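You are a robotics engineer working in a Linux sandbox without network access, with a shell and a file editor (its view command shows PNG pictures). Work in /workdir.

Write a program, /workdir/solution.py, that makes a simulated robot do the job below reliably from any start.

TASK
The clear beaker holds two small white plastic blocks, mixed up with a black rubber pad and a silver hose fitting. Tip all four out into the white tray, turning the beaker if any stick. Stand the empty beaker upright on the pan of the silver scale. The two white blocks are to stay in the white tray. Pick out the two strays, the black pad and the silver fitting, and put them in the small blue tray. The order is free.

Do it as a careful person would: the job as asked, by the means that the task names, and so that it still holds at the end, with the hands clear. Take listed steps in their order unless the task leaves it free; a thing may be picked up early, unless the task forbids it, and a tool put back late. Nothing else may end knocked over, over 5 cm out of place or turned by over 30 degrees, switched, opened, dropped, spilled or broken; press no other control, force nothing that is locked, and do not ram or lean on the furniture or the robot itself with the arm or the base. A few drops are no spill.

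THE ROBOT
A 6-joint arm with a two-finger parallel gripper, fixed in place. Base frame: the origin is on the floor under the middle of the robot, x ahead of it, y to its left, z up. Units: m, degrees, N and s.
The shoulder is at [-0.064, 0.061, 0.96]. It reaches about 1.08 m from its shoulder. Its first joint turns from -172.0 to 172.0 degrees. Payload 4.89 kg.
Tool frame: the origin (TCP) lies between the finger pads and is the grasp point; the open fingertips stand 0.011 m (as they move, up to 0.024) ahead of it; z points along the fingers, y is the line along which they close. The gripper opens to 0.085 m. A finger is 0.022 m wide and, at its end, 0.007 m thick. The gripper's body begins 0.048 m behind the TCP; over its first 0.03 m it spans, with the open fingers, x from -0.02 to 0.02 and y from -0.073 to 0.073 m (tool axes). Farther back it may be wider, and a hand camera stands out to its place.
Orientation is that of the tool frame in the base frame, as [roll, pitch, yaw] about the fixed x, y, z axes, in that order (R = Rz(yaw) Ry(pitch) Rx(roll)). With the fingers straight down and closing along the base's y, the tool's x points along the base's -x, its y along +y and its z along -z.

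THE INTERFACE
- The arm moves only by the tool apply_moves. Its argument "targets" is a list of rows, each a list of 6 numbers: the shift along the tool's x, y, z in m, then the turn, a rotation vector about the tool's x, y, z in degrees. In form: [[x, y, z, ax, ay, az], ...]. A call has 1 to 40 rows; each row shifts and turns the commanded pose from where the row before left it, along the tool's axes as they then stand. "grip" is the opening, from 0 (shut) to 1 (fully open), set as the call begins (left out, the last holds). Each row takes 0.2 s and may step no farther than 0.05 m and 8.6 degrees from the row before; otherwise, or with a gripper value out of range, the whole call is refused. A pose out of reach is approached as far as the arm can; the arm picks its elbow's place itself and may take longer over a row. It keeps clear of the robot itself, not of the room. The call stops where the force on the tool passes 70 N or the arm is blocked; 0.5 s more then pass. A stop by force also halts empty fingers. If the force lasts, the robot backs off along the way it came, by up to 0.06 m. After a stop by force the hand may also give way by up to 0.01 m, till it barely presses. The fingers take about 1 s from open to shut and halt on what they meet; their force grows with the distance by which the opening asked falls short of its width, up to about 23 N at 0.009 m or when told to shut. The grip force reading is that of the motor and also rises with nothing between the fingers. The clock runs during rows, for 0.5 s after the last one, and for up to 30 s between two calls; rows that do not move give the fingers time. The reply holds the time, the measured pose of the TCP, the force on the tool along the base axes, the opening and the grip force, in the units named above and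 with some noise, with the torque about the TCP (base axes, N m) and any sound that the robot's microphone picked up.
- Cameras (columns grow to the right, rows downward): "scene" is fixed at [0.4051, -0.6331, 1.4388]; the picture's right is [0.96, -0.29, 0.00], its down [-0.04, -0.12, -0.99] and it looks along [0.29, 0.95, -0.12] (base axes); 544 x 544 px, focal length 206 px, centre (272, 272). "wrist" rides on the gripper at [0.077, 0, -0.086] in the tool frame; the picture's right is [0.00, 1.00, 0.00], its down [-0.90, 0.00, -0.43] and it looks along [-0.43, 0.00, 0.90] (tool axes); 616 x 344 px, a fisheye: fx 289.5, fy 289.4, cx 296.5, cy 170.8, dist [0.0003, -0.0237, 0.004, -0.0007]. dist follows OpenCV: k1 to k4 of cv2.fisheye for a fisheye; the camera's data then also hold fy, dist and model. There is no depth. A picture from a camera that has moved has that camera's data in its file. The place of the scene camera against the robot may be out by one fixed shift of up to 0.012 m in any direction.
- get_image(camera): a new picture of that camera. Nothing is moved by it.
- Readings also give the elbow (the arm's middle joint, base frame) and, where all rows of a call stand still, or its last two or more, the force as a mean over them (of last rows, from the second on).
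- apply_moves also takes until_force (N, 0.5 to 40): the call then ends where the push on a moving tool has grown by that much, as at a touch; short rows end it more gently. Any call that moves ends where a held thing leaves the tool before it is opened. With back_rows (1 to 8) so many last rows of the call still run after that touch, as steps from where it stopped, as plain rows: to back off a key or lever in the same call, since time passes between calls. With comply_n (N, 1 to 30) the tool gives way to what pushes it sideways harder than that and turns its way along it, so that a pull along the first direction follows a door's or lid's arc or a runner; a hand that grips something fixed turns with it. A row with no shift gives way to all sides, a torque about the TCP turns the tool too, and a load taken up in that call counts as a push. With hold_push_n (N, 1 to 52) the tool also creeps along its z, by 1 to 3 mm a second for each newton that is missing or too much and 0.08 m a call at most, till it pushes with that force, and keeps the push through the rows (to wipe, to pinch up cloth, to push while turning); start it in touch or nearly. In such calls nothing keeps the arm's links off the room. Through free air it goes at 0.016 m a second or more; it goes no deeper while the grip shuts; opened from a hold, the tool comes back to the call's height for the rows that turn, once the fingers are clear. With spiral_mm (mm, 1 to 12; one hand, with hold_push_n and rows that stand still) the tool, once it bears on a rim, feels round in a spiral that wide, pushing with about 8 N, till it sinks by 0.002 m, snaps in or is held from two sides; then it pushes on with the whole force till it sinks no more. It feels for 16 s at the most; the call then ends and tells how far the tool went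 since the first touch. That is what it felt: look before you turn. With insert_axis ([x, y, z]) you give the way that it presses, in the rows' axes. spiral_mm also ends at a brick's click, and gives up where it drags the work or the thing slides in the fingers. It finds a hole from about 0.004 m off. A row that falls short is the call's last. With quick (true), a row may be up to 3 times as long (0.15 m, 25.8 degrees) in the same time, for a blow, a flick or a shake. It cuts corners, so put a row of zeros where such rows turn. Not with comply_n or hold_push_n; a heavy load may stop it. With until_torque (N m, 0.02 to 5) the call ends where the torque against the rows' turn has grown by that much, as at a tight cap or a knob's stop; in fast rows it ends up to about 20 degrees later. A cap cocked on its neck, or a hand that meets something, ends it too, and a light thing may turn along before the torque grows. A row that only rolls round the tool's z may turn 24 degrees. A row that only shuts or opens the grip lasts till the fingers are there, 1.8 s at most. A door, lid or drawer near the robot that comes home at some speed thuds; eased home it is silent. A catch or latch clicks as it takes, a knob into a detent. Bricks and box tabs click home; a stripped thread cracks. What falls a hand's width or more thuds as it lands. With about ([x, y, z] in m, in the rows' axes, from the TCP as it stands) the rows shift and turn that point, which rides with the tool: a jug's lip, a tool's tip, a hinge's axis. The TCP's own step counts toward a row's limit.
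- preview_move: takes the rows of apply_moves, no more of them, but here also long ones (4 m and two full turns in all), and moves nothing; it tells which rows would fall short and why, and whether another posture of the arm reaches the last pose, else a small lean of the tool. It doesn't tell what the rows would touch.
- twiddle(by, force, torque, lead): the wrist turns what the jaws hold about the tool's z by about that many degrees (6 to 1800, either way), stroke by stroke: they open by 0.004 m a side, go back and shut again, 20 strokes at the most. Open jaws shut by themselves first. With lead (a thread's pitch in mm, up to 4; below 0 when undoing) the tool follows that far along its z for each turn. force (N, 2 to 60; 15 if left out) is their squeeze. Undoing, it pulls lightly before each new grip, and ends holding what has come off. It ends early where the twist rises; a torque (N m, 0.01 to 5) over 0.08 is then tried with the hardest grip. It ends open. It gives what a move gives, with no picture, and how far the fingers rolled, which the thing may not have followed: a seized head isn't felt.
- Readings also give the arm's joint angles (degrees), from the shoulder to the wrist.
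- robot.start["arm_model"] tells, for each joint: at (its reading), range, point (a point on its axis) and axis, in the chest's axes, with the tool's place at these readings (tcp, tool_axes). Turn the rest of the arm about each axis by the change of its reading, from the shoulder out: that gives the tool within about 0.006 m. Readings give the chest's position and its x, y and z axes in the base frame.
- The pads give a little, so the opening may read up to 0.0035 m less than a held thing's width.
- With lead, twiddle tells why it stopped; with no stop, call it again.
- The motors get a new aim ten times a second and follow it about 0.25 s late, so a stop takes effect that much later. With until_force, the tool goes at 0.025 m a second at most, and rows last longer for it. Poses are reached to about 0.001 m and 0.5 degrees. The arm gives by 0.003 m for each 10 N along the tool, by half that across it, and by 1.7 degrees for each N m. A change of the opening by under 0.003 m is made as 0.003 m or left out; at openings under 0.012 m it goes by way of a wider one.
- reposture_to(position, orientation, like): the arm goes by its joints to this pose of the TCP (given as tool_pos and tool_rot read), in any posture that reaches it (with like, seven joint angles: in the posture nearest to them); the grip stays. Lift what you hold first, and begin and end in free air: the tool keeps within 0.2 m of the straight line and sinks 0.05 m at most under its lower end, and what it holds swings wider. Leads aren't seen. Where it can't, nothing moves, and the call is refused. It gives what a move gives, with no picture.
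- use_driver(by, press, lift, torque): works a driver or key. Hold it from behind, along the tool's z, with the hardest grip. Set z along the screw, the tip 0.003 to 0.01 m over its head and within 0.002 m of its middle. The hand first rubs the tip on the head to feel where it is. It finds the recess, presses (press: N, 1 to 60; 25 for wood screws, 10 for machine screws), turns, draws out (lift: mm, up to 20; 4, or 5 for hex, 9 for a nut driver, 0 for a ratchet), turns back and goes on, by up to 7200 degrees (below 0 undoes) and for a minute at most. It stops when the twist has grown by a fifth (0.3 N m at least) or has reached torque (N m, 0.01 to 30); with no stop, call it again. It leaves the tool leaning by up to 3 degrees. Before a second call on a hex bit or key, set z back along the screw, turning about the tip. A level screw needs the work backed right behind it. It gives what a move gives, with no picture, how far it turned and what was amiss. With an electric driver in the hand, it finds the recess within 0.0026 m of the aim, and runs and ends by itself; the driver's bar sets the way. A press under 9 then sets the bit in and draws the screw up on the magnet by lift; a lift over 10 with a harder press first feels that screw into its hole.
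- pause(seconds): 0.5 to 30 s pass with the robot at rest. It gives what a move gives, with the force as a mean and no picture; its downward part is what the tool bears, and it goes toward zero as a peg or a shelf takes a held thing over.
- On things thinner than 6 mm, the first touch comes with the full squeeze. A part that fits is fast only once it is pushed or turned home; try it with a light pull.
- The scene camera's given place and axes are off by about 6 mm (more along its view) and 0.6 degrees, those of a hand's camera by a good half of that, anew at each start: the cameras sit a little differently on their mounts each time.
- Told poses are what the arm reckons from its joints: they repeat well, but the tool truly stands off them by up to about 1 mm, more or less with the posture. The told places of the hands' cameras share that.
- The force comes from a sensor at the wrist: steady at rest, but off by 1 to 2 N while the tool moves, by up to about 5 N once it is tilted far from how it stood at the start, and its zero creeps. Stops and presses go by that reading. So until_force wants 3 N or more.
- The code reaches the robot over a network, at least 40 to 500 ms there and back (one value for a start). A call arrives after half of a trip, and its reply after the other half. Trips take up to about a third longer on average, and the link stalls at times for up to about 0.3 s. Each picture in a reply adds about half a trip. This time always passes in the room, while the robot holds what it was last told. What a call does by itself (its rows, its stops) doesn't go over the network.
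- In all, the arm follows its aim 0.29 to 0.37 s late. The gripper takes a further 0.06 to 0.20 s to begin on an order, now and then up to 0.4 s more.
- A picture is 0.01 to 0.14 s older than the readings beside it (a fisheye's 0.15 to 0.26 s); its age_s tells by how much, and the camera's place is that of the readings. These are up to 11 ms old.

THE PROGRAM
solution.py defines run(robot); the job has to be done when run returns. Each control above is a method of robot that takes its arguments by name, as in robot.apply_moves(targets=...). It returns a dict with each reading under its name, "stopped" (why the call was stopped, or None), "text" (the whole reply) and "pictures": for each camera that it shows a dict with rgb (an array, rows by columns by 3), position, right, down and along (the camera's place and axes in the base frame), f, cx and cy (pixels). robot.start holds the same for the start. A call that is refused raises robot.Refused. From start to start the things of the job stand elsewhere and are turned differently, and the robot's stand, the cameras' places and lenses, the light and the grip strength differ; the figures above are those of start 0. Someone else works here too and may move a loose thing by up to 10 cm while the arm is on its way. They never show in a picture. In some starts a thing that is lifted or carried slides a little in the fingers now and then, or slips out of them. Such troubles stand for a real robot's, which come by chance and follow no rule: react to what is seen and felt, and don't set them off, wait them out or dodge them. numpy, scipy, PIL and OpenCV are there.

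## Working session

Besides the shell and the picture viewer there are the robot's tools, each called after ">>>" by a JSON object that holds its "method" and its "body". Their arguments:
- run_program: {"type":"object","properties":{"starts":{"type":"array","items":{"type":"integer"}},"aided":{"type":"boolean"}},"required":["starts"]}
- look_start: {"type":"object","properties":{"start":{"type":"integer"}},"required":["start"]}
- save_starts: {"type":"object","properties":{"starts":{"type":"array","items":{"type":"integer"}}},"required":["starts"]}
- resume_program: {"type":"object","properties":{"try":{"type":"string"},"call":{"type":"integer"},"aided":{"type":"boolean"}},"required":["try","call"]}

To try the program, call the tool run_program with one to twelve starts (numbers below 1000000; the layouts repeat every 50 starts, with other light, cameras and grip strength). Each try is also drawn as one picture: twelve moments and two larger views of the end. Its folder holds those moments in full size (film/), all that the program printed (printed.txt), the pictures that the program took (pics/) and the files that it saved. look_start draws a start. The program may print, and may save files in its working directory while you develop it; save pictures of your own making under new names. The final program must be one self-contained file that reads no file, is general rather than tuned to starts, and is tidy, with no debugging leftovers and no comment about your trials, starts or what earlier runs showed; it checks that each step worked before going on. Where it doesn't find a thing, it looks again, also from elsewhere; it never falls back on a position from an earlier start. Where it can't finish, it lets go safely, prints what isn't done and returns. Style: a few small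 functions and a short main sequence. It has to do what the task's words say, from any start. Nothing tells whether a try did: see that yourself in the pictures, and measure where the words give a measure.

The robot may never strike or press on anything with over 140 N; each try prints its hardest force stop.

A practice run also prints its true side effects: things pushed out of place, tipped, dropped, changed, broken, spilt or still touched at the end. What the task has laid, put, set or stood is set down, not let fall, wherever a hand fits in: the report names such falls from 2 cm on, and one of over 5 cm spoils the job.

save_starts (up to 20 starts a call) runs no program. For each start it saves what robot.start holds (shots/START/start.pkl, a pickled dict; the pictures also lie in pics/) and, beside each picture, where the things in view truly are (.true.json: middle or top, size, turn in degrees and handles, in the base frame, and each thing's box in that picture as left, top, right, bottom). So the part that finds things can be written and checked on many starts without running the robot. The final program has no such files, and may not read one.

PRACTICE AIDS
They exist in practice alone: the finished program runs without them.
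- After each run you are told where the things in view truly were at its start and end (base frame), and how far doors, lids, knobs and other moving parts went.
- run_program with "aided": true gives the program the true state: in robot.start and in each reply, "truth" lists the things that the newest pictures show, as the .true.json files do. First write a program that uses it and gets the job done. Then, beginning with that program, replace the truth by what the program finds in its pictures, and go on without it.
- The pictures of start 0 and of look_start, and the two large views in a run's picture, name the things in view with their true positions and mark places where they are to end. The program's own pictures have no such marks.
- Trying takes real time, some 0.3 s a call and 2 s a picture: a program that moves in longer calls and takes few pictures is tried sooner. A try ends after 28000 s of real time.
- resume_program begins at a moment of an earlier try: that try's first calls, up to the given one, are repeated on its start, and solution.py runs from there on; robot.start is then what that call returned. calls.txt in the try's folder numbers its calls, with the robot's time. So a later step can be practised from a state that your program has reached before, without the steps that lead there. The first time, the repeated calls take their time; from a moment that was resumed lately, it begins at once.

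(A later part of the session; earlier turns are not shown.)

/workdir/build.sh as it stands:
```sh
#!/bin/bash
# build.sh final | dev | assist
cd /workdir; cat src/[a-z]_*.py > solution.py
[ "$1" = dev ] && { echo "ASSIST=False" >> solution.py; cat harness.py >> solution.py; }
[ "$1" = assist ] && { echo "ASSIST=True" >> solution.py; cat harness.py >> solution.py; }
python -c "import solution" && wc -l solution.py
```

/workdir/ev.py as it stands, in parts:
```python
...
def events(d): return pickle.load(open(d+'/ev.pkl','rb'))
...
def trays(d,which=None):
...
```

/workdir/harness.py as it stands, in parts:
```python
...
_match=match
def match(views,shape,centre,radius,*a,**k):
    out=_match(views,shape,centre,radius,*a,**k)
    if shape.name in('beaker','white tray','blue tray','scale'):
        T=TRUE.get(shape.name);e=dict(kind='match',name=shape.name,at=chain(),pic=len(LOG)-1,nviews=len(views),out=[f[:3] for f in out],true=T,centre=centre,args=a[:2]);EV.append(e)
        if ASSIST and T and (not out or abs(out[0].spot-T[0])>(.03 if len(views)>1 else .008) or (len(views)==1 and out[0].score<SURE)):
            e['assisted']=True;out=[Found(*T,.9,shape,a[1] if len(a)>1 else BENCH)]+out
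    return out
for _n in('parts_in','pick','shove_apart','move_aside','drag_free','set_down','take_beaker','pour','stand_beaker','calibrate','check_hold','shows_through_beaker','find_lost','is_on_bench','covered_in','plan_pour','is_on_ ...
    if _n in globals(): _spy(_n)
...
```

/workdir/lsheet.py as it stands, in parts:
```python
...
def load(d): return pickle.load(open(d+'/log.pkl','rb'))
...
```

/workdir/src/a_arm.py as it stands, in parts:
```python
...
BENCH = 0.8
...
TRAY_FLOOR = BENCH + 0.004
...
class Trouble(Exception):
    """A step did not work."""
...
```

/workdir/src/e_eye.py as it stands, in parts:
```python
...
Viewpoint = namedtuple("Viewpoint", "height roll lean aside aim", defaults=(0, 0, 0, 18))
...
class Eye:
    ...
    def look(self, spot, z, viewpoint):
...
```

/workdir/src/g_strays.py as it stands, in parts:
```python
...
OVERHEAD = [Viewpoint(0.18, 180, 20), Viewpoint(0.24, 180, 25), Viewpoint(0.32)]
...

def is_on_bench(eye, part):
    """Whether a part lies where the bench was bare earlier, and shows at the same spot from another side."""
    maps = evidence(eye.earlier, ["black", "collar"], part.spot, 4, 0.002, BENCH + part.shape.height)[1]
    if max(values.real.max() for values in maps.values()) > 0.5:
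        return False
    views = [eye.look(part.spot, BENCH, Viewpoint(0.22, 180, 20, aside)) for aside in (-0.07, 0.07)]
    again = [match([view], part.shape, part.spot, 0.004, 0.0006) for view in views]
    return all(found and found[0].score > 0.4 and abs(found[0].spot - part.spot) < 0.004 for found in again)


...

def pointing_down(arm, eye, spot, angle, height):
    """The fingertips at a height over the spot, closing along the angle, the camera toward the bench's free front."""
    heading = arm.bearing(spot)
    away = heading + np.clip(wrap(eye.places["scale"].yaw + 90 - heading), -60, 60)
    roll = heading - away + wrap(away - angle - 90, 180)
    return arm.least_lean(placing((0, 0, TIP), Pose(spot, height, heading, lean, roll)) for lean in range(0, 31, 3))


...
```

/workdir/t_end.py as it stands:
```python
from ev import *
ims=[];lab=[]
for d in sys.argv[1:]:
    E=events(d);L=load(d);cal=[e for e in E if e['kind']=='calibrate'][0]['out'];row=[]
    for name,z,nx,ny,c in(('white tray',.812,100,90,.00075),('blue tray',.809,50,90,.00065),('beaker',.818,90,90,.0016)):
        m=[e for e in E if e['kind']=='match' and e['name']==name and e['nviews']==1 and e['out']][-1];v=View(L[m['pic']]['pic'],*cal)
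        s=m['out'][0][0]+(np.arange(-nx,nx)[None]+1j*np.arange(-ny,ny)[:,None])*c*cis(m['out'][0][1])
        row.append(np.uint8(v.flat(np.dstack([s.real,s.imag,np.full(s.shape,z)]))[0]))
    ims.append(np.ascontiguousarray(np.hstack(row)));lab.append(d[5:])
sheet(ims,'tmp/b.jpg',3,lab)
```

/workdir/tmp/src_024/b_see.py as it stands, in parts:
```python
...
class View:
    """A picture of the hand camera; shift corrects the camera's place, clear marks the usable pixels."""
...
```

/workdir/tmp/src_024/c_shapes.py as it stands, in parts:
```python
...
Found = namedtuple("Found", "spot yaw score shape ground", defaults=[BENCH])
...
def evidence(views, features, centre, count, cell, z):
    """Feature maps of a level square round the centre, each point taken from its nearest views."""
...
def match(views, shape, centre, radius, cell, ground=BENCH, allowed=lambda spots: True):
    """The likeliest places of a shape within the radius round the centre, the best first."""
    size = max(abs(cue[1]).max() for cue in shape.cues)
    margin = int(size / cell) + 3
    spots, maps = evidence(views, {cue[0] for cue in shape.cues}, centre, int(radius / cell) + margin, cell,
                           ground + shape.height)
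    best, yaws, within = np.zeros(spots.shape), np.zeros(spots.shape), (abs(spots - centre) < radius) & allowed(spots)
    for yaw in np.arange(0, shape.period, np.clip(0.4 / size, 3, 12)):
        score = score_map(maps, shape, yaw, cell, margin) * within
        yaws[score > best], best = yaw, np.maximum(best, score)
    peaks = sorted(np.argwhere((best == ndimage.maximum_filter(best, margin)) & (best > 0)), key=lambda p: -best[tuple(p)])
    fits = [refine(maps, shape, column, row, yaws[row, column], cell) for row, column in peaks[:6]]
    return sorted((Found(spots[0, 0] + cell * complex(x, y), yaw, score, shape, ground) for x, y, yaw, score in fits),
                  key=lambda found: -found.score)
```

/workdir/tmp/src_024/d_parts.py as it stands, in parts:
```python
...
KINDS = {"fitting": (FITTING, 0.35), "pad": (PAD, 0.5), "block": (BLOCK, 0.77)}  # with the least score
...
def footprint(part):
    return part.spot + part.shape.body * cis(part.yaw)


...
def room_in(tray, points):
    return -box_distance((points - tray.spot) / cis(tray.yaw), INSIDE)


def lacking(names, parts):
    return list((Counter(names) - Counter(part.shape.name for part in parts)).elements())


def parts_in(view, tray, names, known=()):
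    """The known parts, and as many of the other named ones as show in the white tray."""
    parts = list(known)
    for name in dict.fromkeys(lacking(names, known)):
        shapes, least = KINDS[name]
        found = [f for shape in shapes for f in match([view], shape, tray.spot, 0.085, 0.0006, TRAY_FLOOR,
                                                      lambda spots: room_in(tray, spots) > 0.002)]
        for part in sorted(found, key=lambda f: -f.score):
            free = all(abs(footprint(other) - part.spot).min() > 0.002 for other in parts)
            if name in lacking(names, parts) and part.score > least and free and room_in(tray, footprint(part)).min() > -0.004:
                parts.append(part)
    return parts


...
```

View /workdir/tmp/a.jpg

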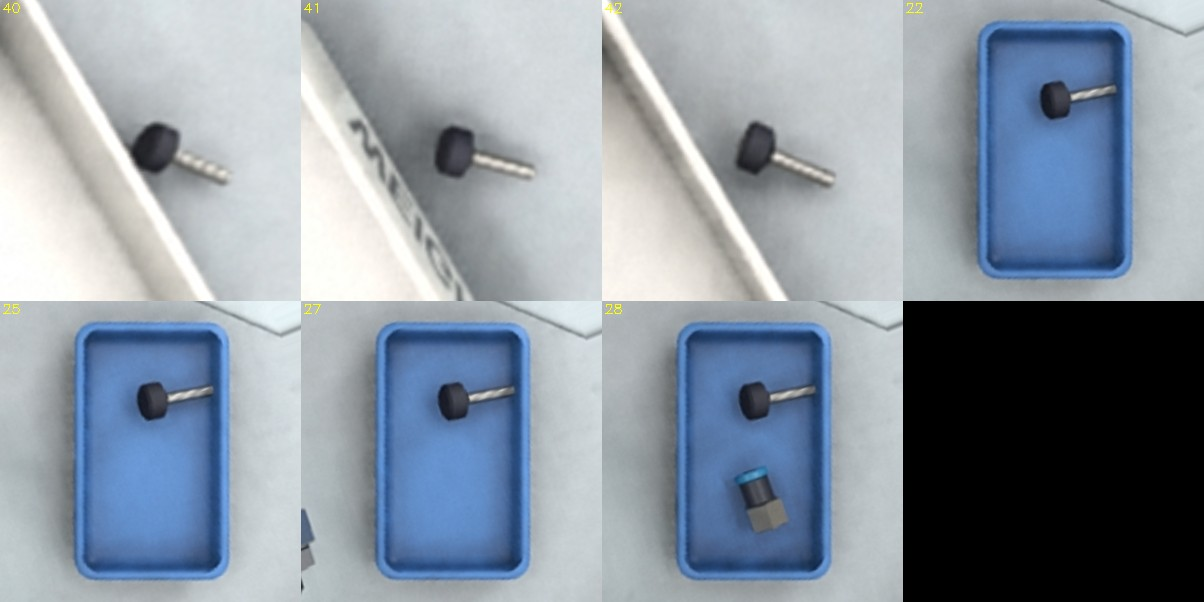

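```bash
cd /workdir && python - <<'EOF'
def sub(path, old, new):
    s=open(path).read(); assert s.count(old)==1,(path,old,s.count(old)); open(path,'w').write(s.replace(old,new))
s=open('src/g_strays.py').read()
old=s[s.index('def is_on_bench'):s.index('def pointing_down')]
new='''def on_bench(eye, guess):
    """A closer sight of a part, if the bench was bare there earlier and it shows at one spot from two sides."""
    maps = evidence(eye.earlier, ["black", "collar"], guess.spot, 4, 0.002, BENCH + guess.shape.height)[1]
    if max(values.real.max() for values in maps.values()) > 0.5:
        return None
    views = [eye.look(guess.spot, BENCH, Viewpoint(0.22, 180, 20, aside)) for aside in (-0.07, 0, 0.07)]
    sights = [part for view in views for part in candidates(view, guess.shape.name, guess.spot, 0.004)[:1]
              if part.score > 0.4 and abs(part.spot - guess.spot) < 0.004]
    return best_first(sights)[0] if len(sights) > 1 else None


def find_lost(eye, names):
    """A stray that has fallen on the bench round the two trays."""
    white, blue = (eye.places[name].spot for name in ("white tray", "blue tray"))
    for spot in np.linspace(white, blue, int(abs(blue - white) / 0.1) + 2):
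        view = eye.look(spot, BENCH, OVERHEAD[1])
        for guess in best_first(part for name in names for part in candidates(view, name, spot, 0.14)):
            if guess.score > 0.5 and (part := on_bench(eye, guess)):
                return part
    raise Trouble(f"the {' and the '.join(names)} did not show")


'''
sub('src/g_strays.py',old,new)
sub('src/d_parts.py','''def parts_in(view, tray, names, known=()):
    """The known parts, and as many of the other named ones as show in the white tray."""
    parts = list(known)
    for name in dict.fromkeys(lacking(names, known)):
        shapes, least = KINDS[name]
        found = [f for shape in shapes for f in match([view], shape, tray.spot, 0.085, 0.0006, TRAY_FLOOR,
                                                      lambda spots: room_in(tray, spots) > 0.002)]
        for part in sorted(found, key=lambda f: -f.score):
            free = all(abs(footprint(other) - part.spot).min() > 0.002 for other in parts)
            if name in lacking(names, parts) and part.score > least and free and room_in(tray, footprint(part)).min() > -0.004:
                parts.append(part)
    return parts
''','''def candidates(view, name, centre, radius, *where):
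    """Where a small part may be, however it lies or stands; the likeliest first."""
    shapes, least = KINDS[name]
    return best_first(part for shape in shapes for part in match([view], shape, centre, radius, 0.0006, *where)
                      if part.score > least)


def parts_in(view, tray, names, known=()):
    """The known parts, and as many of the other named ones as show in the white tray."""
    parts = list(known)
    for name in dict.fromkeys(lacking(names, known)):
        for part in candidates(view, name, tray.spot, 0.085, TRAY_FLOOR, lambda spots: room_in(tray, spots) > 0.002):
            free = all(abs(footprint(other) - part.spot).min() > 0.002 for other in parts)
            if name in lacking(names, parts) and free and room_in(tray, footprint(part)).min() > -0.004:
                parts.append(part)
    return parts
''')
sub('src/c_shapes.py','''    return sorted((Found(spots[0, 0] + cell * complex(x, y), yaw, score, shape, ground) for x, y, yaw, score in fits),
                  key=lambda found: -found.score)
''','''    return best_first(Found(spots[0, 0] + cell * complex(x, y), yaw, score, shape, ground) for x, y, yaw, score in fits)
''')
sub('src/c_shapes.py','''def match(views,''','''def best_first(sights):
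    return sorted(sights, key=lambda found: -found.score)


def match(views,''')
EOF
sed -i "s/'is_on_bench'/'on_bench'/" harness.py
cat > t_x.py <<'EOF'
from ev import *
for d,name in (('runs/025_start34','pad'),('runs/024_start27','fitting')):
    E=events(d);L=load(d);cal=[e for e in E if e['kind']=='calibrate'][0]['out']
    c=[e for e in E if e['kind']=='find_lost'][0]['out'][1]
    for k,e in enumerate(L):
        if 'find_lost' in e['tag']:
            v=View(e['pic'],*cal);t=time.time()
            r=candidates(v,name,c,.004 if 'on_bench' in e['tag'] else .14)
            print(k,e['tag'][-40:],round(time.time()-t,1),[(round(float(f.score),2),f.shape.height,round(f.yaw),round(abs(f.spot-c)*1000,1)) for f in r[:5]])
EOF
python t_x.py
```

```text
40 sort_strays/find_lost/look/view/picture 3.1 [(0.68, 0.009, 5, np.float64(0.1)), (0.64, 0.006, 25, np.float64(1.3))]
41 /find_lost/is_on_bench/look/view/picture 0.3 [(0.83, 0.006, 12, np.float64(1.3))]
42 /find_lost/is_on_bench/look/view/picture 0.3 [(0.93, 0.006, 24, np.float64(1.2))]
48 sort_strays/find_lost/look/view/picture 3.0 [(0.68, 0.009, 3, np.float64(0.3)), (0.59, 0.006, 24, np.float64(1.2))]
49 /find_lost/is_on_bench/look/view/picture 0.3 [(0.81, 0.006, 13, np.float64(1.3))]
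50 /find_lost/is_on_bench/look/view/picture 0.3 [(0.93, 0.006, 24, np.float64(1.3))]
56 sort_strays/find_lost/look/view/picture 3.1 [(0.68, 0.009, 0, np.float64(0.2)), (0.61, 0.006, 24, np.float64(1.2))]
57 /find_lost/is_on_bench/look/view/picture 0.3 [(0.82, 0.006, 12, np.float64(1.4))]
58 /find_lost/is_on_bench/look/view/picture 0.3 [(0.93, 0.006, 24, np.float64(1.3))]
64 sort_strays/find_lost/look/view/picture 2.9 [(0.68, 0.009, 3, np.float64(0.1)), (0.67, 0.006, 25, np.float64(1.1))]
65 /find_lost/is_on_bench/look/view/picture 0.3 [(0.78, 0.006, 12, np.float64(1.3))]
66 /find_lost/is_on_bench/look/view/picture 0.3 [(0.92, 0.006, 23, np.float64(1.3))]
44 sort_strays/find_lost/look/view/picture 5.1 []
45 sort_strays/find_lost/look/view/picture 4.7 [(0.61, 0.007, 138, np.float64(0.0)), (0.56, 0.023, 0, np.float64(16.4)), (0.43, 0.001, 325, np.float64(12.5))]
46 /find_lost/is_on_bench/look/view/picture 0.2 [(0.86, 0.007, 143, np.float64(0.7)), (0.37, 0.001, 163, np.float64(6.3))]
47 /find_lost/is_on_bench/look/view/picture 0.2 [(0.79, 0.007, 146, np.float64(1.7))]
```

```bash
cd /workdir && ./build.sh dev
```

```text
993 solution.py
```

>>> {"method": "run_program", "body": {"starts": [34,51,57,58,59,60,63,64,70,50,52,53]}}

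```text
start 34: the program ran to its end; ended at 321 s after 131 calls; force stops 0; side effects: none; picture: runs/026_start34/film.png
truly, at the start (base frame, m): lab beaker middle [0.674, 0.113, 0.847], turned 145.0 degrees; weighing tray middle [0.779, -0.035, 0.817], turned -121.0 degrees; bench scale pan top [0.59, 0.491, 0.818], turned -45.0 degrees; weighing tray top [0.779, -0.035, 0.804], turned -121.0 degrees; spacer tray middle [0.986, -0.12, 0.807], turned 87.0 degrees; bench scale tare button middle [0.555, 0.378, 0.819], slid to -0.0 (shut 0.0, open 0.002)
truly, at the end (base frame, m): lab beaker middle [0.584, 0.482, 0.865], turned 173.0 degrees; weighing tray middle [0.779, -0.035, 0.817], turned -121.0 degrees; bench scale pan top [0.59, 0.491, 0.818], turned -45.0 degrees; weighing tray top [0.779, -0.035, 0.804], turned -121.0 degrees; spacer tray middle [0.983, -0.119, 0.807], turned 88.0 degrees; hose fitting middle [0.961, -0.115, 0.811], turned -84.0 degrees; bench scale middle [0.577, 0.478, 0.809], turned -45.0 degrees; bench scale tare button middle [0.555, 0.378, 0.819], slid to -0.0 (shut 0.0, open 0.002); printer switch middle [0.779, 0.375, 0.895], turned to 60.0 degrees (shut 0.0, open 60.0); antistatic brush middle [0.796, 0.57, 0.817], turned -145.0 degrees; print button middle [0.814, 0.329, 0.89], slid to -0.0 (shut 0.0, open 0.004); alcohol dispenser dish middle [0.757, 0.728, 0.882], slid to -0.0 (shut 0.0, open 0.012); label roll middle [0.861, 0.415, 0.833], turned 135.0 degrees; alcohol dispenser middle [0.757, 0.728, 0.84], turned 135.0 degrees; tester power switch middle [0.871, 0.232, 0.864], turned to 60.0 degrees (shut 0.0, open 60.0)
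truly, parts that move: bench scale tare button slides from 0 (shut) to 2 (open) mm: -0 at the start, -0 to -0 on the way, -0 at the end; emergency stop button slides from 0 (shut) to 8 (open) mm: 0 at the start, 0 to 0 on the way, 0 at the end; tester power switch turns from 0 (shut) to 60 (open) degrees: 60 at the start, 60 to 60 on the way, 60 at the end; start button slides from 0 (shut) to 4 (open) mm: -0 at the start, -0 to -0 on the way, -0 at the end; reset button slides from 0 (shut) to 4 (open) mm: -0 at the start, -0 to -0 on the way, -0 at the end; mode dial turns from 0 (shut) to 120 (open) degrees: 0 at the start, 0 to 0 on the way, 0 at the end; alcohol dispenser dish slides from 0 (shut) to 12 (open) mm: -0 at the start, -0 to -0 on the way, -0 at the end; printer switch turns from 0 (shut) to 60 (open) degrees: 60 at the start, 60 to 60 on the way, 60 at the end

start 51: the program ran to its end; ended at 498 s after 189 calls; force stops 0; side effects: none; picture: runs/026_start51/film.png
truly, at the start (base frame, m): lab beaker middle [0.501, 0.339, 0.847], turned 27.0 degrees; weighing tray middle [0.757, 0.081, 0.817], turned 31.0 degrees; bench scale pan top [0.616, 0.555, 0.818], turned -45.0 degrees; weighing tray top [0.757, 0.081, 0.804], turned 31.0 degrees; spacer tray middle [0.939, -0.082, 0.807], turned -98.0 degrees; hose fitting middle [0.517, 0.338, 0.815], turned 27.0 degrees
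truly, at the end (base frame, m): lab beaker middle [0.616, 0.557, 0.865], turned 45.0 degrees; weighing tray middle [0.757, 0.08, 0.817], turned 31.0 degrees; bench scale pan top [0.616, 0.555, 0.818], turned -45.0 degrees; weighing tray top [0.757, 0.08, 0.804], turned 31.0 degrees; spacer tray middle [0.936, -0.085, 0.807], turned -94.0 degrees; printer switch middle [0.708, 0.446, 0.895], turned to 60.0 degrees (shut 0.0, open 60.0); bench scale middle [0.603, 0.542, 0.809], turned -45.0 degrees; bench scale tare button middle [0.581, 0.443, 0.819], slid to -0.0 (shut 0.0, open 0.002); print button middle [0.743, 0.4, 0.89], slid to -0.0 (shut 0.0, open 0.004); label roll middle [0.79, 0.486, 0.833], turned 135.0 degrees; alcohol dispenser dish middle [0.686, 0.799, 0.882], slid to -0.0 (shut 0.0, open 0.012); antistatic brush middle [0.822, 0.634, 0.817], turned -145.0 degrees; alcohol dispenser middle [0.686, 0.799, 0.84], turned 135.0 degrees; tester power switch middle [0.8, 0.303, 0.864], turned to 60.0 degrees (shut 0.0, open 60.0); mode dial middle [0.849, 0.255, 0.864], turned to 0.0 degrees (shut 0.0, open 120.0); lint-free cloth middle [0.852, 0.869, 0.803], its own corners [[0.959, 0.88, 0.804], [0.843, 0.972, 0.806], [0.749, 0.859, 0.803], [0.864, 0.767, 0.803]], 100% lying open
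truly, parts that move: emergency stop button slides from 0 (shut) to 8 (open) mm: 0 at the start, 0 to 0 on the way, 0 at the end; start button slides from 0 (shut) to 4 (open) mm: -0 at the start, -0 to -0 on the way, -0 at the end; reset button slides from 0 (shut) to 4 (open) mm: -0 at the start, -0 to -0 on the way, -0 at the end; mode dial turns from 0 (shut) to 120 (open) degrees: 0 at the start, 0 to 0 on the way, 0 at the end; tester power switch turns from 0 (shut) to 60 (open) degrees: 60 at the start, 60 to 60 on the way, 60 at the end; alcohol dispenser dish slides from 0 (shut) to 12 (open) mm: -0 at the start, -0 to -0 on the way, -0 at the end; printer switch turns from 0 (shut) to 60 (open) degrees: 60 at the start, 60 to 60 on the way, 60 at the end; bench scale tare button slides from 0 (shut) to 2 (open) mm: -0 at the start, -0 to -0 on the way, -0 at the end
trouble: the beaker has slid in the fingers

start 57: the program ran to its end; ended at 497 s after 209 calls; force stops 0; side effects: none; picture: runs/026_start57/film.png
truly, at the start (base frame, m): lab beaker middle [0.741, 0.163, 0.847], turned -50.0 degrees; weighing tray middle [0.871, -0.158, 0.817], turned -51.0 degrees; bench scale pan top [0.575, 0.547, 0.818], turned -45.0 degrees; weighing tray top [0.871, -0.158, 0.804], turned -51.0 degrees; spacer tray middle [0.996, -0.281, 0.807], turned -83.0 degrees
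truly, at the end (base frame, m): lab beaker middle [0.576, 0.547, 0.865], turned -14.0 degrees; weighing tray middle [0.876, -0.157, 0.817], turned -50.0 degrees; bench scale pan top [0.575, 0.547, 0.818], turned -45.0 degrees; weighing tray top [0.876, -0.157, 0.804], turned -50.0 degrees; guide block middle [0.875, -0.168, 0.812], turned -40.0 degrees; spacer tray middle [0.992, -0.276, 0.807], turned -84.0 degrees; hose fitting middle [1.014, -0.274, 0.811], turned -96.0 degrees; bench scale middle [0.562, 0.534, 0.809], turned -45.0 degrees; bench scale tare button middle [0.54, 0.434, 0.819], slid to -0.0 (shut 0.0, open 0.002); printer switch middle [0.743, 0.411, 0.895], turned to 60.0 degrees (shut 0.0, open 60.0); alcohol dispenser dish middle [0.721, 0.764, 0.882], slid to -0.0 (shut 0.0, open 0.012); antistatic brush middle [0.781, 0.626, 0.817], turned -145.0 degrees; alcohol dispenser middle [0.721, 0.764, 0.84], turned 135.0 degrees; print button middle [0.779, 0.364, 0.89], slid to -0.0 (shut 0.0, open 0.004); label roll middle [0.825, 0.45, 0.833], turned 135.0 degrees; tester power switch middle [0.836, 0.267, 0.864], turned to 60.0 degrees (shut 0.0, open 60.0)
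truly, parts that move: bench scale tare button slides from 0 (shut) to 2 (open) mm: -0 at the start, -0 to -0 on the way, -0 at the end; start button slides from 0 (shut) to 4 (open) mm: -0 at the start, -0 to -0 on the way, -0 at the end; reset button slides from 0 (shut) to 4 (open) mm: -0 at the start, -0 to -0 on the way, -0 at the end; printer switch turns from 0 (shut) to 60 (open) degrees: 60 at the start, 60 to 60 on the way, 60 at the end; tester power switch turns from 0 (shut) to 60 (open) degrees: 60 at the start, 60 to 60 on the way, 60 at the end; print button slides from 0 (shut) to 4 (open) mm: -0 at the start, -0 to -0 on the way, -0 at the end; alcohol dispenser dish slides from 0 (shut) to 12 (open) mm: -0 at the start, -0 to -0 on the way, -0 at the end; emergency stop button slides from 0 (shut) to 8 (open) mm: 0 at the start, 0 to 0 on the way, 0 at the end
trouble: stopped in row 10: the held thing left the tool; the commanded pose is now the measured on

start 58: the program ran to its end; ended at 536 s after 200 calls; force stops 0; side effects: none; picture: runs/026_start58/film.png
truly, at the start (base frame, m): lab beaker middle [0.433, 0.269, 0.847], turned -56.0 degrees; weighing tray middle [0.632, 0.098, 0.817], turned 63.0 degrees; bench scale pan top [0.532, 0.575, 0.818], turned -45.0 degrees; weighing tray top [0.632, 0.098, 0.804], turned 63.0 degrees; spacer tray middle [0.928, -0.274, 0.807], turned -149.0 degrees; bench scale tare button middle [0.498, 0.462, 0.819], slid to -0.0 (shut 0.0, open 0.002)
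truly, at the end (base frame, m): lab beaker middle [0.539, 0.585, 0.865], turned -20.0 degrees; weighing tray middle [0.632, 0.097, 0.817], turned 64.0 degrees; bench scale pan top [0.532, 0.575, 0.818], turned -45.0 degrees; weighing tray top [0.632, 0.097, 0.804], turned 64.0 degrees; spacer tray middle [0.927, -0.275, 0.807], turned -150.0 degrees; bench scale middle [0.52, 0.562, 0.809], turned -45.0 degrees; bench scale tare button middle [0.498, 0.462, 0.819], slid to -0.0 (shut 0.0, open 0.002); printer switch middle [0.708, 0.446, 0.895], turned to 60.0 degrees (shut 0.0, open 60.0); antistatic brush middle [0.739, 0.654, 0.817], turned -145.0 degrees; alcohol dispenser dish middle [0.686, 0.799, 0.882], slid to -0.0 (shut 0.0, open 0.012); alcohol dispenser middle [0.686, 0.799, 0.84], turned 135.0 degrees; print button middle [0.743, 0.4, 0.89], slid to -0.0 (shut 0.0, open 0.004); label roll middle [0.79, 0.486, 0.833], turned 135.0 degrees; tester power switch middle [0.8, 0.303, 0.864], turned to 60.0 degrees (shut 0.0, open 60.0); lint-free cloth middle [0.852, 0.869, 0.803], its own corners [[0.959, 0.88, 0.804], [0.843, 0.972, 0.806], [0.749, 0.859, 0.803], [0.864, 0.767, 0.803]], 100% lying open
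truly, parts that move: bench scale tare button slides from 0 (shut) to 2 (open) mm: -0 at the start, -0 to -0 on the way, -0 at the end; start button slides from 0 (shut) to 4 (open) mm: -0 at the start, -0 to -0 on the way, -0 at the end; alcohol dispenser dish slides from 0 (shut) to 12 (open) mm: -0 at the start, -0 to -0 on the way, -0 at the end; printer switch turns from 0 (shut) to 60 (open) degrees: 60 at the start, 60 to 60 on the way, 60 at the end; print button slides from 0 (shut) to 4 (open) mm: -0 at the start, -0 to -0 on the way, -0 at the end; tester power switch turns from 0 (shut) to 60 (open) degrees: 60 at the start, 60 to 60 on the way, 60 at the end; mode dial turns from 0 (shut) to 120 (open) degrees: 0 at the start, 0 to 0 on the way, 0 at the end; reset button slides from 0 (shut) to 4 (open) mm: -0 at the start, -0 to -0 on the way, -0 at the end
trouble: stopped in row 15: the held thing left the tool; the commanded pose is now the measured on

start 59: the program ran to its end; ended at 352 s after 136 calls; force stops 0; side effects: none; picture: runs/026_start59/film.png
truly, at the start (base frame, m): lab beaker middle [0.754, 0.078, 0.847], turned -22.0 degrees; weighing tray middle [0.87, -0.06, 0.817], turned -63.0 degrees; bench scale pan top [0.653, 0.518, 0.818], turned -45.0 degrees; weighing tray top [0.87, -0.06, 0.804], turned -63.0 degrees; spacer tray middle [0.948, -0.235, 0.807], turned -90.0 degrees
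truly, at the end (base frame, m): lab beaker middle [0.648, 0.512, 0.865], turned 11.0 degrees; weighing tray middle [0.87, -0.06, 0.817], turned -63.0 degrees; bench scale pan top [0.653, 0.518, 0.818], turned -45.0 degrees; spacer tray middle [0.946, -0.228, 0.807], turned -90.0 degrees; printer switch middle [0.743, 0.411, 0.895], turned to 60.0 degrees (shut 0.0, open 60.0); bench scale middle [0.641, 0.505, 0.809], turned -45.0 degrees; bench scale tare button middle [0.619, 0.405, 0.819], slid to -0.0 (shut 0.0, open 0.002); print button middle [0.779, 0.364, 0.89], slid to -0.0 (shut 0.0, open 0.004); label roll middle [0.825, 0.45, 0.833], turned 135.0 degrees; alcohol dispenser dish middle [0.721, 0.764, 0.882], slid to -0.0 (shut 0.0, open 0.012); antistatic brush middle [0.86, 0.597, 0.817], turned -145.0 degrees; alcohol dispenser middle [0.721, 0.764, 0.84], turned 135.0 degrees; tester power switch middle [0.836, 0.267, 0.864], turned to 60.0 degrees (shut 0.0, open 60.0); mode dial middle [0.884, 0.219, 0.864], turned to 0.0 degrees (shut 0.0, open 120.0); ink pad middle [1.025, 0.431, 0.806], turned -137.0 degrees; lint-free cloth middle [0.887, 0.833, 0.803], its own corners [[0.994, 0.845, 0.804], [0.879, 0.936, 0.806], [0.784, 0.824, 0.803], [0.899, 0.732, 0.803]], 100% lying open
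truly, parts that move: emergency stop button slides from 0 (shut) to 8 (open) mm: 0 at the start, 0 to 0 on the way, 0 at the end; start button slides from 0 (shut) to 4 (open) mm: -0 at the start, -0 to -0 on the way, -0 at the end; reset button slides from 0 (shut) to 4 (open) mm: -0 at the start, -0 to -0 on the way, -0 at the end; printer switch turns from 0 (shut) to 60 (open) degrees: 60 at the start, 60 to 60 on the way, 60 at the end; alcohol dispenser dish slides from 0 (shut) to 12 (open) mm: -0 at the start, -0 to -0 on the way, -0 at the end; tester power switch turns from 0 (shut) to 60 (open) degrees: 60 at the start, 60 to 60 on the way, 60 at the end; mode dial turns from 0 (shut) to 120 (open) degrees: 0 at the start, 0 to 0 on the way, 0 at the end; bench scale tare button slides from 0 (shut) to 2 (open) mm: -0 at the start, -0 to -0 on the way, -0 at the end

start 60: the program ran to its end; ended at 356 s after 148 calls; force stops 0; side effects: none; picture: runs/026_start60/film.png
truly, at the start (base frame, m): lab beaker middle [0.413, 0.285, 0.847], turned -170.0 degrees; weighing tray middle [0.711, -0.045, 0.817], turned -80.0 degrees; bench scale pan top [0.56, 0.54, 0.818], turned -45.0 degrees; weighing tray top [0.711, -0.045, 0.804], turned -80.0 degrees; spacer tray middle [0.96, -0.184, 0.807], turned -176.0 degrees
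truly, at the end (base frame, m): lab beaker middle [0.564, 0.537, 0.865], turned -133.0 degrees; weighing tray middle [0.71, -0.044, 0.817], turned -79.0 degrees; bench scale pan top [0.56, 0.54, 0.818], turned -45.0 degrees; guide block middle [0.744, -0.042, 0.812], turned -130.0 degrees; weighing tray top [0.71, -0.044, 0.804], turned -79.0 degrees; guide block middle [0.682, -0.019, 0.809], turned 168.0 degrees; spare clamp pad middle [0.957, -0.206, 0.809], turned 90.0 degrees; spacer tray middle [0.96, -0.184, 0.807], turned -176.0 degrees; hose fitting middle [0.96, -0.162, 0.811], turned -87.0 degrees; bench scale middle [0.547, 0.527, 0.809], turned -45.0 degrees; printer switch middle [0.672, 0.411, 0.895], turned to 60.0 degrees (shut 0.0, open 60.0); bench scale tare button middle [0.525, 0.428, 0.819], slid to -0.0 (shut 0.0, open 0.002); alcohol dispenser dish middle [0.651, 0.764, 0.882], slid to -0.0 (shut 0.0, open 0.012); print button middle [0.708, 0.364, 0.89], slid to -0.0 (shut 0.0, open 0.004); label roll middle [0.754, 0.45, 0.833], turned 135.0 degrees; antistatic brush middle [0.767, 0.619, 0.817], turned -145.0 degrees
truly, parts that move: bench scale tare button slides from 0 (shut) to 2 (open) mm: -0 at the start, -0 to -0 on the way, -0 at the end; printer switch turns from 0 (shut) to 60 (open) degrees: 60 at the start, 60 to 60 on the way, 60 at the end; print button slides from 0 (shut) to 4 (open) mm: -0 at the start, -0 to -0 on the way, -0 at the end; emergency stop button slides from 0 (shut) to 8 (open) mm: 0 at the start, 0 to 0 on the way, 0 at the end; mode dial turns from 0 (shut) to 120 (open) degrees: 0 at the start, 0 to 0 on the way, 0 at the end; start button slides from 0 (shut) to 4 (open) mm: -0 at the start, -0 to -0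 on the way, -0 at the end; reset button slides from 0 (shut) to 4 (open) mm: -0 at the start, -0 to -0 on the way, -0 at the end; alcohol dispenser dish slides from 0 (shut) to 12 (open) mm: -0 at the start, -0 to -0 on the way, -0 at the end

start 63: the program ran to its end; ended at 448 s after 177 calls; force stops 0; side effects: none; picture: runs/026_start63/film.png
truly, at the start (base frame, m): lab beaker middle [0.749, 0.028, 0.847], turned -120.0 degrees; weighing tray middle [0.822, 0.143, 0.817], turned -39.0 degrees; bench scale pan top [0.655, 0.586, 0.818], turned -45.0 degrees; weighing tray top [0.822, 0.143, 0.804], turned -39.0 degrees; spacer tray middle [1.061, -0.229, 0.807], turned -114.0 degrees
truly, at the end (base frame, m): lab beaker middle [0.656, 0.585, 0.865], turned -79.0 degrees; weighing tray middle [0.822, 0.142, 0.817], turned -38.0 degrees; bench scale pan top [0.655, 0.586, 0.818], turned -45.0 degrees; weighing tray top [0.822, 0.142, 0.804], turned -38.0 degrees; spacer tray middle [1.055, -0.236, 0.807], turned -114.0 degrees; printer switch middle [0.743, 0.482, 0.895], turned to 60.0 degrees (shut 0.0, open 60.0); bench scale middle [0.643, 0.573, 0.809], turned -45.0 degrees; bench scale tare button middle [0.621, 0.474, 0.819], slid to -0.0 (shut 0.0, open 0.002); print button middle [0.779, 0.435, 0.89], slid to -0.0 (shut 0.0, open 0.004); label roll middle [0.825, 0.521, 0.833], turned 135.0 degrees; alcohol dispenser dish middle [0.721, 0.834, 0.882], slid to -0.0 (shut 0.0, open 0.012); antistatic brush middle [0.862, 0.666, 0.817], turned -144.0 degrees; alcohol dispenser middle [0.721, 0.834, 0.84], turned 135.0 degrees; tester power switch middle [0.836, 0.338, 0.864], turned to 60.0 degrees (shut 0.0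, open 60.0); mode dial middle [0.884, 0.29, 0.864], turned to 0.0 degrees (shut 0.0, open 120.0); ink pad middle [1.025, 0.502, 0.806], turned -137.0 degrees
truly, parts that move: start button slides from 0 (shut) to 4 (open) mm: -0 at the start, -0 to -0 on the way, -0 at the end; alcohol dispenser dish slides from 0 (shut) to 12 (open) mm: -0 at the start, -0 to -0 on the way, -0 at the end; tester power switch turns from 0 (shut) to 60 (open) degrees: 60 at the start, 60 to 60 on the way, 60 at the end; printer switch turns from 0 (shut) to 60 (open) degrees: 60 at the start, 60 to 60 on the way, 60 at the end; bench scale tare button slides from 0 (shut) to 2 (open) mm: -0 at the start, -0 to -0 on the way, -0 at the end; print button slides from 0 (shut) to 4 (open) mm: -0 at the start, -0 to -0 on the way, -0 at the end; mode dial turns from 0 (shut) to 120 (open) degrees: 0 at the start, 0 to 0 on the way, 0 at the end; reset button slides from 0 (shut) to 4 (open) mm: -0 at the start, -0 to -0 on the way, -0 at the end

start 64: the program ran to its end; ended at 366 s after 136 calls; force stops 0; side effects: none; picture: runs/026_start64/film.png
truly, at the start (base frame, m): lab beaker middle [0.569, 0.276, 0.847], turned -45.0 degrees; weighing tray middle [0.788, 0.053, 0.817], turned 82.0 degrees; bench scale pan top [0.556, 0.528, 0.818], turned -45.0 degrees; weighing tray top [0.788, 0.053, 0.804], turned 82.0 degrees; spacer tray middle [1.016, -0.295, 0.807], turned -44.0 degrees
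truly, at the end (base frame, m): lab beaker middle [0.553, 0.525, 0.865], turned -19.0 degrees; weighing tray middle [0.789, 0.053, 0.817], turned 82.0 degrees; bench scale pan top [0.556, 0.528, 0.818], turned -45.0 degrees; weighing tray top [0.789, 0.053, 0.804], turned 82.0 degrees; spare clamp pad middle [1.019, -0.273, 0.809], turned -146.0 degrees; spacer tray middle [1.007, -0.288, 0.807], turned -46.0 degrees; hose fitting middle [1.004, -0.304, 0.811], turned 77.0 degrees; bench scale middle [0.544, 0.515, 0.809], turned -45.0 degrees; bench scale tare button middle [0.522, 0.416, 0.819], slid to -0.0 (shut 0.0, open 0.002); printer switch middle [0.743, 0.411, 0.895], turned to 60.0 degrees (shut 0.0, open 60.0); antistatic brush middle [0.763, 0.607, 0.817], turned -145.0 degrees; alcohol dispenser dish middle [0.721, 0.764, 0.882], slid to -0.0 (shut 0.0, open 0.012); print button middle [0.779, 0.364, 0.89], slid to -0.0 (shut 0.0, open 0.004); label roll middle [0.825, 0.45, 0.833], turned 135.0 degrees; alcohol dispenser middle [0.721, 0.764, 0.84], turned 135.0 degrees; tester power switch middle [0.836, 0.267, 0.864], turned to 60.0 degrees (shut 0.0, open 60.0)
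truly, parts that move: bench scale tare button slides from 0 (shut) to 2 (open) mm: -0 at the start, -0 to -0 on the way, -0 at the end; start button slides from 0 (shut) to 4 (open) mm: -0 at the start, -0 to -0 on the way, -0 at the end; alcohol dispenser dish slides from 0 (shut) to 12 (open) mm: -0 at the start, -0 to -0 on the way, -0 at the end; tester power switch turns from 0 (shut) to 60 (open) degrees: 60 at the start, 60 to 60 on the way, 60 at the end; printer switch turns from 0 (shut) to 60 (open) degrees: 60 at the start, 60 to 60 on the way, 60 at the end; print button slides from 0 (shut) to 4 (open) mm: -0 at the start, -0 to -0 on the way, -0 at the end; reset button slides from 0 (shut) to 4 (open) mm: -0 at the start, -0 to -0 on the way, -0 at the end; mode dial turns from 0 (shut) to 120 (open) degrees: 0 at the start, 0 to 0 on the way, 0 at the end

start 70: the program ran to its end; ended at 324 s after 134 calls; force stops 0; side effects: none; picture: runs/026_start70/film.png
truly, at the start (base frame, m): lab beaker middle [0.309, 0.28, 0.847], turned 110.0 degrees; weighing tray middle [0.797, 0.019, 0.817], turned -140.0 degrees; bench scale pan top [0.489, 0.532, 0.818], turned -45.0 degrees; weighing tray top [0.797, 0.019, 0.804], turned -140.0 degrees; spacer tray middle [0.722, -0.125, 0.807], turned -163.0 degrees; bench scale tare button middle [0.455, 0.419, 0.819], slid to -0.0 (shut 0.0, open 0.002); bench scale middle [0.477, 0.519, 0.809], turned -45.0 degrees
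truly, at the end (base frame, m): lab beaker middle [0.488, 0.524, 0.865], turned 162.0 degrees; weighing tray middle [0.797, 0.019, 0.817], turned -140.0 degrees; bench scale pan top [0.489, 0.532, 0.818], turned -45.0 degrees; weighing tray top [0.797, 0.019, 0.804], turned -140.0 degrees; spacer tray middle [0.717, -0.129, 0.807], turned -166.0 degrees; hose fitting middle [0.718, -0.109, 0.815], turned -10.0 degrees; bench scale middle [0.477, 0.519, 0.809], turned -45.0 degrees; bench scale tare button middle [0.455, 0.419, 0.819], slid to -0.0 (shut 0.0, open 0.002); printer switch middle [0.672, 0.411, 0.895], turned to 60.0 degrees (shut 0.0, open 60.0); antistatic brush middle [0.696, 0.611, 0.817], turned -145.0 degrees; alcohol dispenser dish middle [0.651, 0.764, 0.882], slid to -0.0 (shut 0.0, open 0.012); print button middle [0.708, 0.364, 0.89], slid to -0.0 (shut 0.0, open 0.004); alcohol dispenser middle [0.651, 0.764, 0.84], turned 135.0 degrees; label roll middle [0.754, 0.45, 0.833], turned 135.0 degrees; tester power switch middle [0.765, 0.267, 0.864], turned to 60.0 degrees (shut 0.0, open 60.0)
truly, parts that move: bench scale tare button slides from 0 (shut) to 2 (open) mm: -0 at the start, -0 to -0 on the way, -0 at the end; printer switch turns from 0 (shut) to 60 (open) degrees: 60 at the start, 60 to 60 on the way, 60 at the end; print button slides from 0 (shut) to 4 (open) mm: -0 at the start, -0 to -0 on the way, -0 at the end; emergency stop button slides from 0 (shut) to 8 (open) mm: 0 at the start, 0 to 0 on the way, 0 at the end; tester power switch turns from 0 (shut) to 60 (open) degrees: 60 at the start, 60 to 60 on the way, 60 at the end; start button slides from 0 (shut) to 4 (open) mm: -0 at the start, -0 to -0 on the way, -0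 at the end; reset button slides from 0 (shut) to 4 (open) mm: -0 at the start, -0 to -0 on the way, -0 at the end; mode dial turns from 0 (shut) to 120 (open) degrees: 0 at the start, 0 to 0 on the way, 0 at the end

start 50: the program ran to its end; ended at 319 s after 133 calls; force stops 0; side effects: none; picture: runs/026_start50/film.png
truly, at the start (base frame, m): lab beaker middle [0.37, 0.375, 0.847], turned 14.0 degrees; weighing tray middle [0.636, 0.187, 0.817], turned -90.0 degrees; bench scale pan top [0.528, 0.57, 0.818], turned -45.0 degrees; guide block middle [0.36, 0.367, 0.809], turned 14.0 degrees; weighing tray top [0.636, 0.187, 0.804], turned -90.0 degrees; guide block middle [0.363, 0.391, 0.809], turned 14.0 degrees; spare clamp pad middle [0.38, 0.395, 0.819], turned 14.0 degrees; spacer tray middle [0.871, -0.007, 0.807], turned -43.0 degrees; hose fitting middle [0.385, 0.371, 0.815], turned 14.0 degrees; bench scale tare button middle [0.493, 0.457, 0.819], slid to -0.0 (shut 0.0, open 0.002); printer switch middle [0.708, 0.446, 0.895], turned to 60.0 degrees (shut 0.0, open 60.0); print button middle [0.743, 0.4, 0.89], slid to -0.0 (shut 0.0, open 0.004); bench scale middle [0.515, 0.557, 0.809], turned -45.0 degrees
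truly, at the end (base frame, m): lab beaker middle [0.528, 0.566, 0.865], turned 39.0 degrees; weighing tray middle [0.636, 0.187, 0.817], turned -90.0 degrees; bench scale pan top [0.528, 0.57, 0.818], turned -45.0 degrees; guide block middle [0.619, 0.227, 0.809], turned 124.0 degrees; weighing tray top [0.636, 0.187, 0.804], turned -90.0 degrees; spacer tray middle [0.871, -0.005, 0.807], turned -42.0 degrees; bench scale middle [0.515, 0.557, 0.809], turned -45.0 degrees; bench scale tare button middle [0.493, 0.457, 0.819], slid to -0.0 (shut 0.0, open 0.002); printer switch middle [0.708, 0.446, 0.895], turned to 60.0 degrees (shut 0.0, open 60.0); antistatic brush middle [0.734, 0.649, 0.817], turned -145.0 degrees; alcohol dispenser dish middle [0.686, 0.799, 0.882], slid to -0.0 (shut 0.0, open 0.012); print button middle [0.743, 0.4, 0.89], slid to -0.0 (shut 0.0, open 0.004); alcohol dispenser middle [0.686, 0.799, 0.84], turned 135.0 degrees; label roll middle [0.79, 0.486, 0.833], turned 135.0 degrees; tester power switch middle [0.8, 0.303, 0.864], turned to 60.0 degrees (shut 0.0, open 60.0)
truly, parts that move: bench scale tare button slides from 0 (shut) to 2 (open) mm: -0 at the start, -0 to -0 on the way, -0 at the end; printer switch turns from 0 (shut) to 60 (open) degrees: 60 at the start, 60 to 60 on the way, 60 at the end; print button slides from 0 (shut) to 4 (open) mm: -0 at the start, -0 to -0 on the way, -0 at the end; emergency stop button slides from 0 (shut) to 8 (open) mm: 0 at the start, 0 to 0 on the way, 0 at the end; tester power switch turns from 0 (shut) to 60 (open) degrees: 60 at the start, 60 to 60 on the way, 60 at the end; start button slides from 0 (shut) to 4 (open) mm: -0 at the start, -0 to -0 on the way, -0 at the end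; reset button slides from 0 (shut) to 4 (open) mm: -0 at the start, -0 to -0 on the way, -0 at the end; mode dial turns from 0 (shut) to 120 (open) degrees: 0 at the start, 0 to 0 on the way, 0 at the end

start 52: the program ran to its end; ended at 349 s after 149 calls; force stops 0; side effects: none; picture: runs/026_start52/film.png
truly, at the start (base frame, m): lab beaker middle [0.506, 0.361, 0.847], turned -36.0 degrees; weighing tray middle [0.818, 0.132, 0.817], turned 53.0 degrees; bench scale pan top [0.561, 0.603, 0.818], turned -45.0 degrees; weighing tray top [0.818, 0.132, 0.804], turned 53.0 degrees; guide block middle [0.513, 0.376, 0.809], turned -36.0 degrees; spacer tray middle [0.892, -0.072, 0.807], turned -164.0 degrees
truly, at the end (base frame, m): lab beaker middle [0.563, 0.598, 0.865], turned -26.0 degrees; weighing tray middle [0.818, 0.132, 0.817], turned 54.0 degrees; bench scale pan top [0.561, 0.603, 0.818], turned -45.0 degrees; weighing tray top [0.818, 0.132, 0.804], turned 54.0 degrees; spacer tray middle [0.891, -0.071, 0.807], turned -164.0 degrees; hose fitting middle [0.905, -0.091, 0.811], turned 5.0 degrees; bench scale middle [0.548, 0.59, 0.809], turned -45.0 degrees; bench scale tare button middle [0.526, 0.491, 0.819], slid to -0.0 (shut 0.0, open 0.002); printer switch middle [0.743, 0.482, 0.895], turned to 60.0 degrees (shut 0.0, open 60.0); antistatic brush middle [0.767, 0.682, 0.817], turned -145.0 degrees; alcohol dispenser dish middle [0.721, 0.834, 0.882], slid to -0.0 (shut 0.0, open 0.012); print button middle [0.779, 0.435, 0.89], slid to -0.0 (shut 0.0, open 0.004); label roll middle [0.825, 0.521, 0.833], turned 135.0 degrees; alcohol dispenser middle [0.721, 0.834, 0.84], turned 135.0 degrees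; tester power switch middle [0.836, 0.338, 0.864], turned to 60.0 degrees (shut 0.0, open 60.0)
truly, parts that move: bench scale tare button slides from 0 (shut) to 2 (open) mm: -0 at the start, -0 to -0 on the way, -0 at the end; emergency stop button slides from 0 (shut) to 8 (open) mm: 0 at the start, 0 to 0 on the way, 0 at the end; mode dial turns from 0 (shut) to 120 (open) degrees: 0 at the start, 0 to 0 on the way, 0 at the end; tester power switch turns from 0 (shut) to 60 (open) degrees: 60 at the start, 60 to 60 on the way, 60 at the end; start button slides from 0 (shut) to 4 (open) mm: -0 at the start, -0 to -0 on the way, -0 at the end; reset button slides from 0 (shut) to 4 (open) mm: -0 at the start, -0 to -0 on the way, -0 at the end; printer switch turns from 0 (shut) to 60 (open) degrees: 60 at the start, 60 to 60 on the way, 60 at the end; alcohol dispenser dish slides from 0 (shut) to 12 (open) mm: -0 at the start, -0 to -0 on the way, -0 at the end

start 53: the program ran to its end; ended at 372 s after 145 calls; force stops 0; side effects: none; picture: runs/026_start53/film.png
truly, at the start (base frame, m): lab beaker middle [0.52, 0.187, 0.847], turned -81.0 degrees; weighing tray middle [0.759, 0.005, 0.817], turned 34.0 degrees; bench scale pan top [0.578, 0.479, 0.818], turned -45.0 degrees; weighing tray top [0.759, 0.005, 0.804], turned 34.0 degrees; spacer tray middle [1.022, -0.301, 0.807], turned -131.0 degrees
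truly, at the end (base frame, m): lab beaker middle [0.574, 0.474, 0.865], turned -36.0 degrees; weighing tray middle [0.759, 0.005, 0.817], turned 34.0 degrees; bench scale pan top [0.578, 0.479, 0.818], turned -45.0 degrees; weighing tray top [0.759, 0.005, 0.804], turned 34.0 degrees; spacer tray middle [1.021, -0.305, 0.807], turned -132.0 degrees; bench scale middle [0.566, 0.467, 0.809], turned -45.0 degrees; bench scale tare button middle [0.544, 0.367, 0.819], slid to -0.0 (shut 0.0, open 0.002); printer switch middle [0.779, 0.375, 0.895], turned to 60.0 degrees (shut 0.0, open 60.0); antistatic brush middle [0.785, 0.559, 0.817], turned -145.0 degrees; print button middle [0.814, 0.329, 0.89], slid to -0.0 (shut 0.0, open 0.004); alcohol dispenser dish middle [0.757, 0.728, 0.882], slid to -0.0 (shut 0.0, open 0.012); label roll middle [0.861, 0.415, 0.833], turned 135.0 degrees; alcohol dispenser middle [0.757, 0.728, 0.84], turned 135.0 degrees; tester power switch middle [0.871, 0.232, 0.864], turned to 60.0 degrees (shut 0.0, open 60.0)
truly, parts that move: bench scale tare button slides from 0 (shut) to 2 (open) mm: -0 at the start, -0 to -0 on the way, -0 at the end; emergency stop button slides from 0 (shut) to 8 (open) mm: 0 at the start, 0 to 0 on the way, 0 at the end; start button slides from 0 (shut) to 4 (open) mm: -0 at the start, -0 to -0 on the way, -0 at the end; reset button slides from 0 (shut) to 4 (open) mm: -0 at the start, -0 to -0 on the way, -0 at the end; printer switch turns from 0 (shut) to 60 (open) degrees: 60 at the start, 60 to 60 on the way, 60 at the end; alcohol dispenser dish slides from 0 (shut) to 12 (open) mm: -0 at the start, -0 to -0 on the way, -0 at the end; tester power switch turns from 0 (shut) to 60 (open) degrees: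 60 at the start, 60 to 60 on the way, 60 at the end; print button slides from 0 (shut) to 4 (open) mm: -0 at the start, -0 to -0 on the way, -0 at the end
```

```bash
cd /workdir && python t_end.py runs/026_* && python ev.py x runs/026_start57 runs/026_start58 runs/026_start63 | grep -v "^$" | sed -e 's/np.float64//g; s/np.complex128//g; s/stopped in row [0-9]*: the force on the tool changed by as much/touch/g' | cut -c1-260
```

```text
== runs/026_start57
  plan_pour -101;  shows_through_beaker True;   #62 t162 attempts/weigh/stand_beaker/feel/follow {'until_force': 4} z0.8889 w68.0 f[-0.4 -1.4 -0.8] touch 
  is_on_pan True;
  parts pic19 fitting7:0.78 block10:0.97 block17:0.96;
  parts pic20 fitting7:0.78 block10:0.97 block17:0.96 pad9:0.60;
  parts pic21 fitting7:0.77 block17:0.97 block10:0.97;
  parts pic22 fitting7:0.77 block17:0.97 block10:0.97 pad9:0.61;  pick pad merit4.9 w3 o12 4.8;   #91 t233 sort_strays/move_to_blue/locate/look/travel/go/follow {} z0.8854 w0.0 f[-0.4 -1.6 -0.8] stopped in row 10: the held thing left the tool; the command
  trouble stopped in row 10: the held thing left the tool; the commanded pose is now the measured one;  covered_in 0;
  parts pic32 fitting7:0.77 pad6:0.94 block17:0.97 block10:0.97;  move_aside block merit3.6 w16 o25 ;  pick block merit3.6 w16 o25 16.0;   #133 t320 sort_strays/move_aside/set_down/feel/follow {'until_force': 4} z0.8299 w16.0 f[-0.7 -0.7  0.9] touch 
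  parts pic33 fitting7:0.75 pad6:0.93 block10:0.97 block17:0.96;  drag_free drag ;   #144 t354 sort_strays/drag_free/lower/feel/follow {'until_force': 4} z0.8416 w0.0 f[-0.4 -0.4  0.7] touch 
  parts pic34 fitting7:0.84 pad6:0.94 block10:0.97 block17:0.96;  pick fitting merit1.3 w15 o19 16.0;  covered_in 0;  covered_in 303;
  parts pic37 pad6:0.94 block10:0.96 block17:0.96;  pick pad merit1.2 w30 o39 30.8;  covered_in 304;   #184 t463 sort_strays/move_to_blue/set_down/feel/follow {'until_force': 4} z0.8332 w30.4 f[ 1.  -0.5  0.8] touch 
  covered_in 502;
  parts pic40 block10:0.97 block17:0.97;  is_on_pan True;
== runs/026_start58
  plan_pour -68;  shows_through_beaker True;   #62 t185 attempts/weigh/stand_beaker/feel/follow {'until_force': 4} z0.8844 w67.6 f[ 1.2 -2.6  2.1] touch 
  is_on_pan True;
  parts pic19 fitting7:0.90 pad6:0.94 block17:0.97 block17:0.97;
  parts pic20 fitting7:0.88 pad6:0.95 block17:0.97 block17:0.97;  pick pad merit5.5 w14 o23 14.0;  covered_in 0;  covered_in 216;
  parts pic23 fitting7:0.89 block17:0.97 block17:0.97;  pick fitting merit5.0 w15 o24 16.0;   #106 t308 sort_strays/move_to_blue/locate/look/travel/go/follow {} z0.8741 w0.0 f[ 0.5  0.7 -0.4] stopped in row 15: the held thing left the tool; the command
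  trouble stopped in row 15: the held thing left the tool; the commanded pose is now the measured one;  covered_in 220;
  parts pic33 block17:0.97 block17:0.97;
  parts pic34 block17:0.97 block17:0.97;
  parts pic35 block17:0.97 block17:0.97;
  parts pic36 block17:0.97 block17:0.97;  find_lost ('Found', (0.843541027480681-0.03856491080739746j), (129.71592802716276), (0.8527942048012751), 'fitting', 0.007);  on_bench ('Found', (0.843541027480681-0.03856491080739746j), (129.71592802716276), (0.852794
  covered_in 502;
  parts pic45 block17:0.97 block17:0.97;  is_on_pan True;
== runs/026_start63
  plan_pour -88;  shows_through_beaker True;   #62 t172 attempts/weigh/stand_beaker/feel/follow {'until_force': 4} z0.8836 w70.4 f[ 1.5 -3.5  5. ] touch 
  is_on_pan True;
  parts pic19 fitting7:0.87 pad6:0.94 block10:0.97 block17:0.97;
  parts pic20 fitting7:0.89 pad6:0.94 block10:0.97 block17:0.97;  pick pad merit1.6 w15 o19 14.3;  covered_in 0;  covered_in 218;
  parts pic23 fitting7:0.86 block10:0.97 block17:0.97;  move_aside block merit4.4 w16 o25 ;  pick block merit4.4 w16 o25 16.0;
  parts pic24 fitting7:0.88 block10:0.97 block17:0.96;  pick fitting merit1.2 w27 o36 26.9;  covered_in 221;   #125 t348 sort_strays/move_to_blue/set_down/feel/follow {'until_force': 4} z0.8339 w26.9 f[ 0.  -0.5  2. ] touch 
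  covered_in 486;
  parts pic27 block17:0.97 block10:0.97;  is_on_pan False;   #162 t429 attempts/weigh/stand_beaker/feel/follow {'until_force': 4} z0.8847 w70.4 f[ 1.4 -4.1  4.8] touch 
  is_on_pan True;
```

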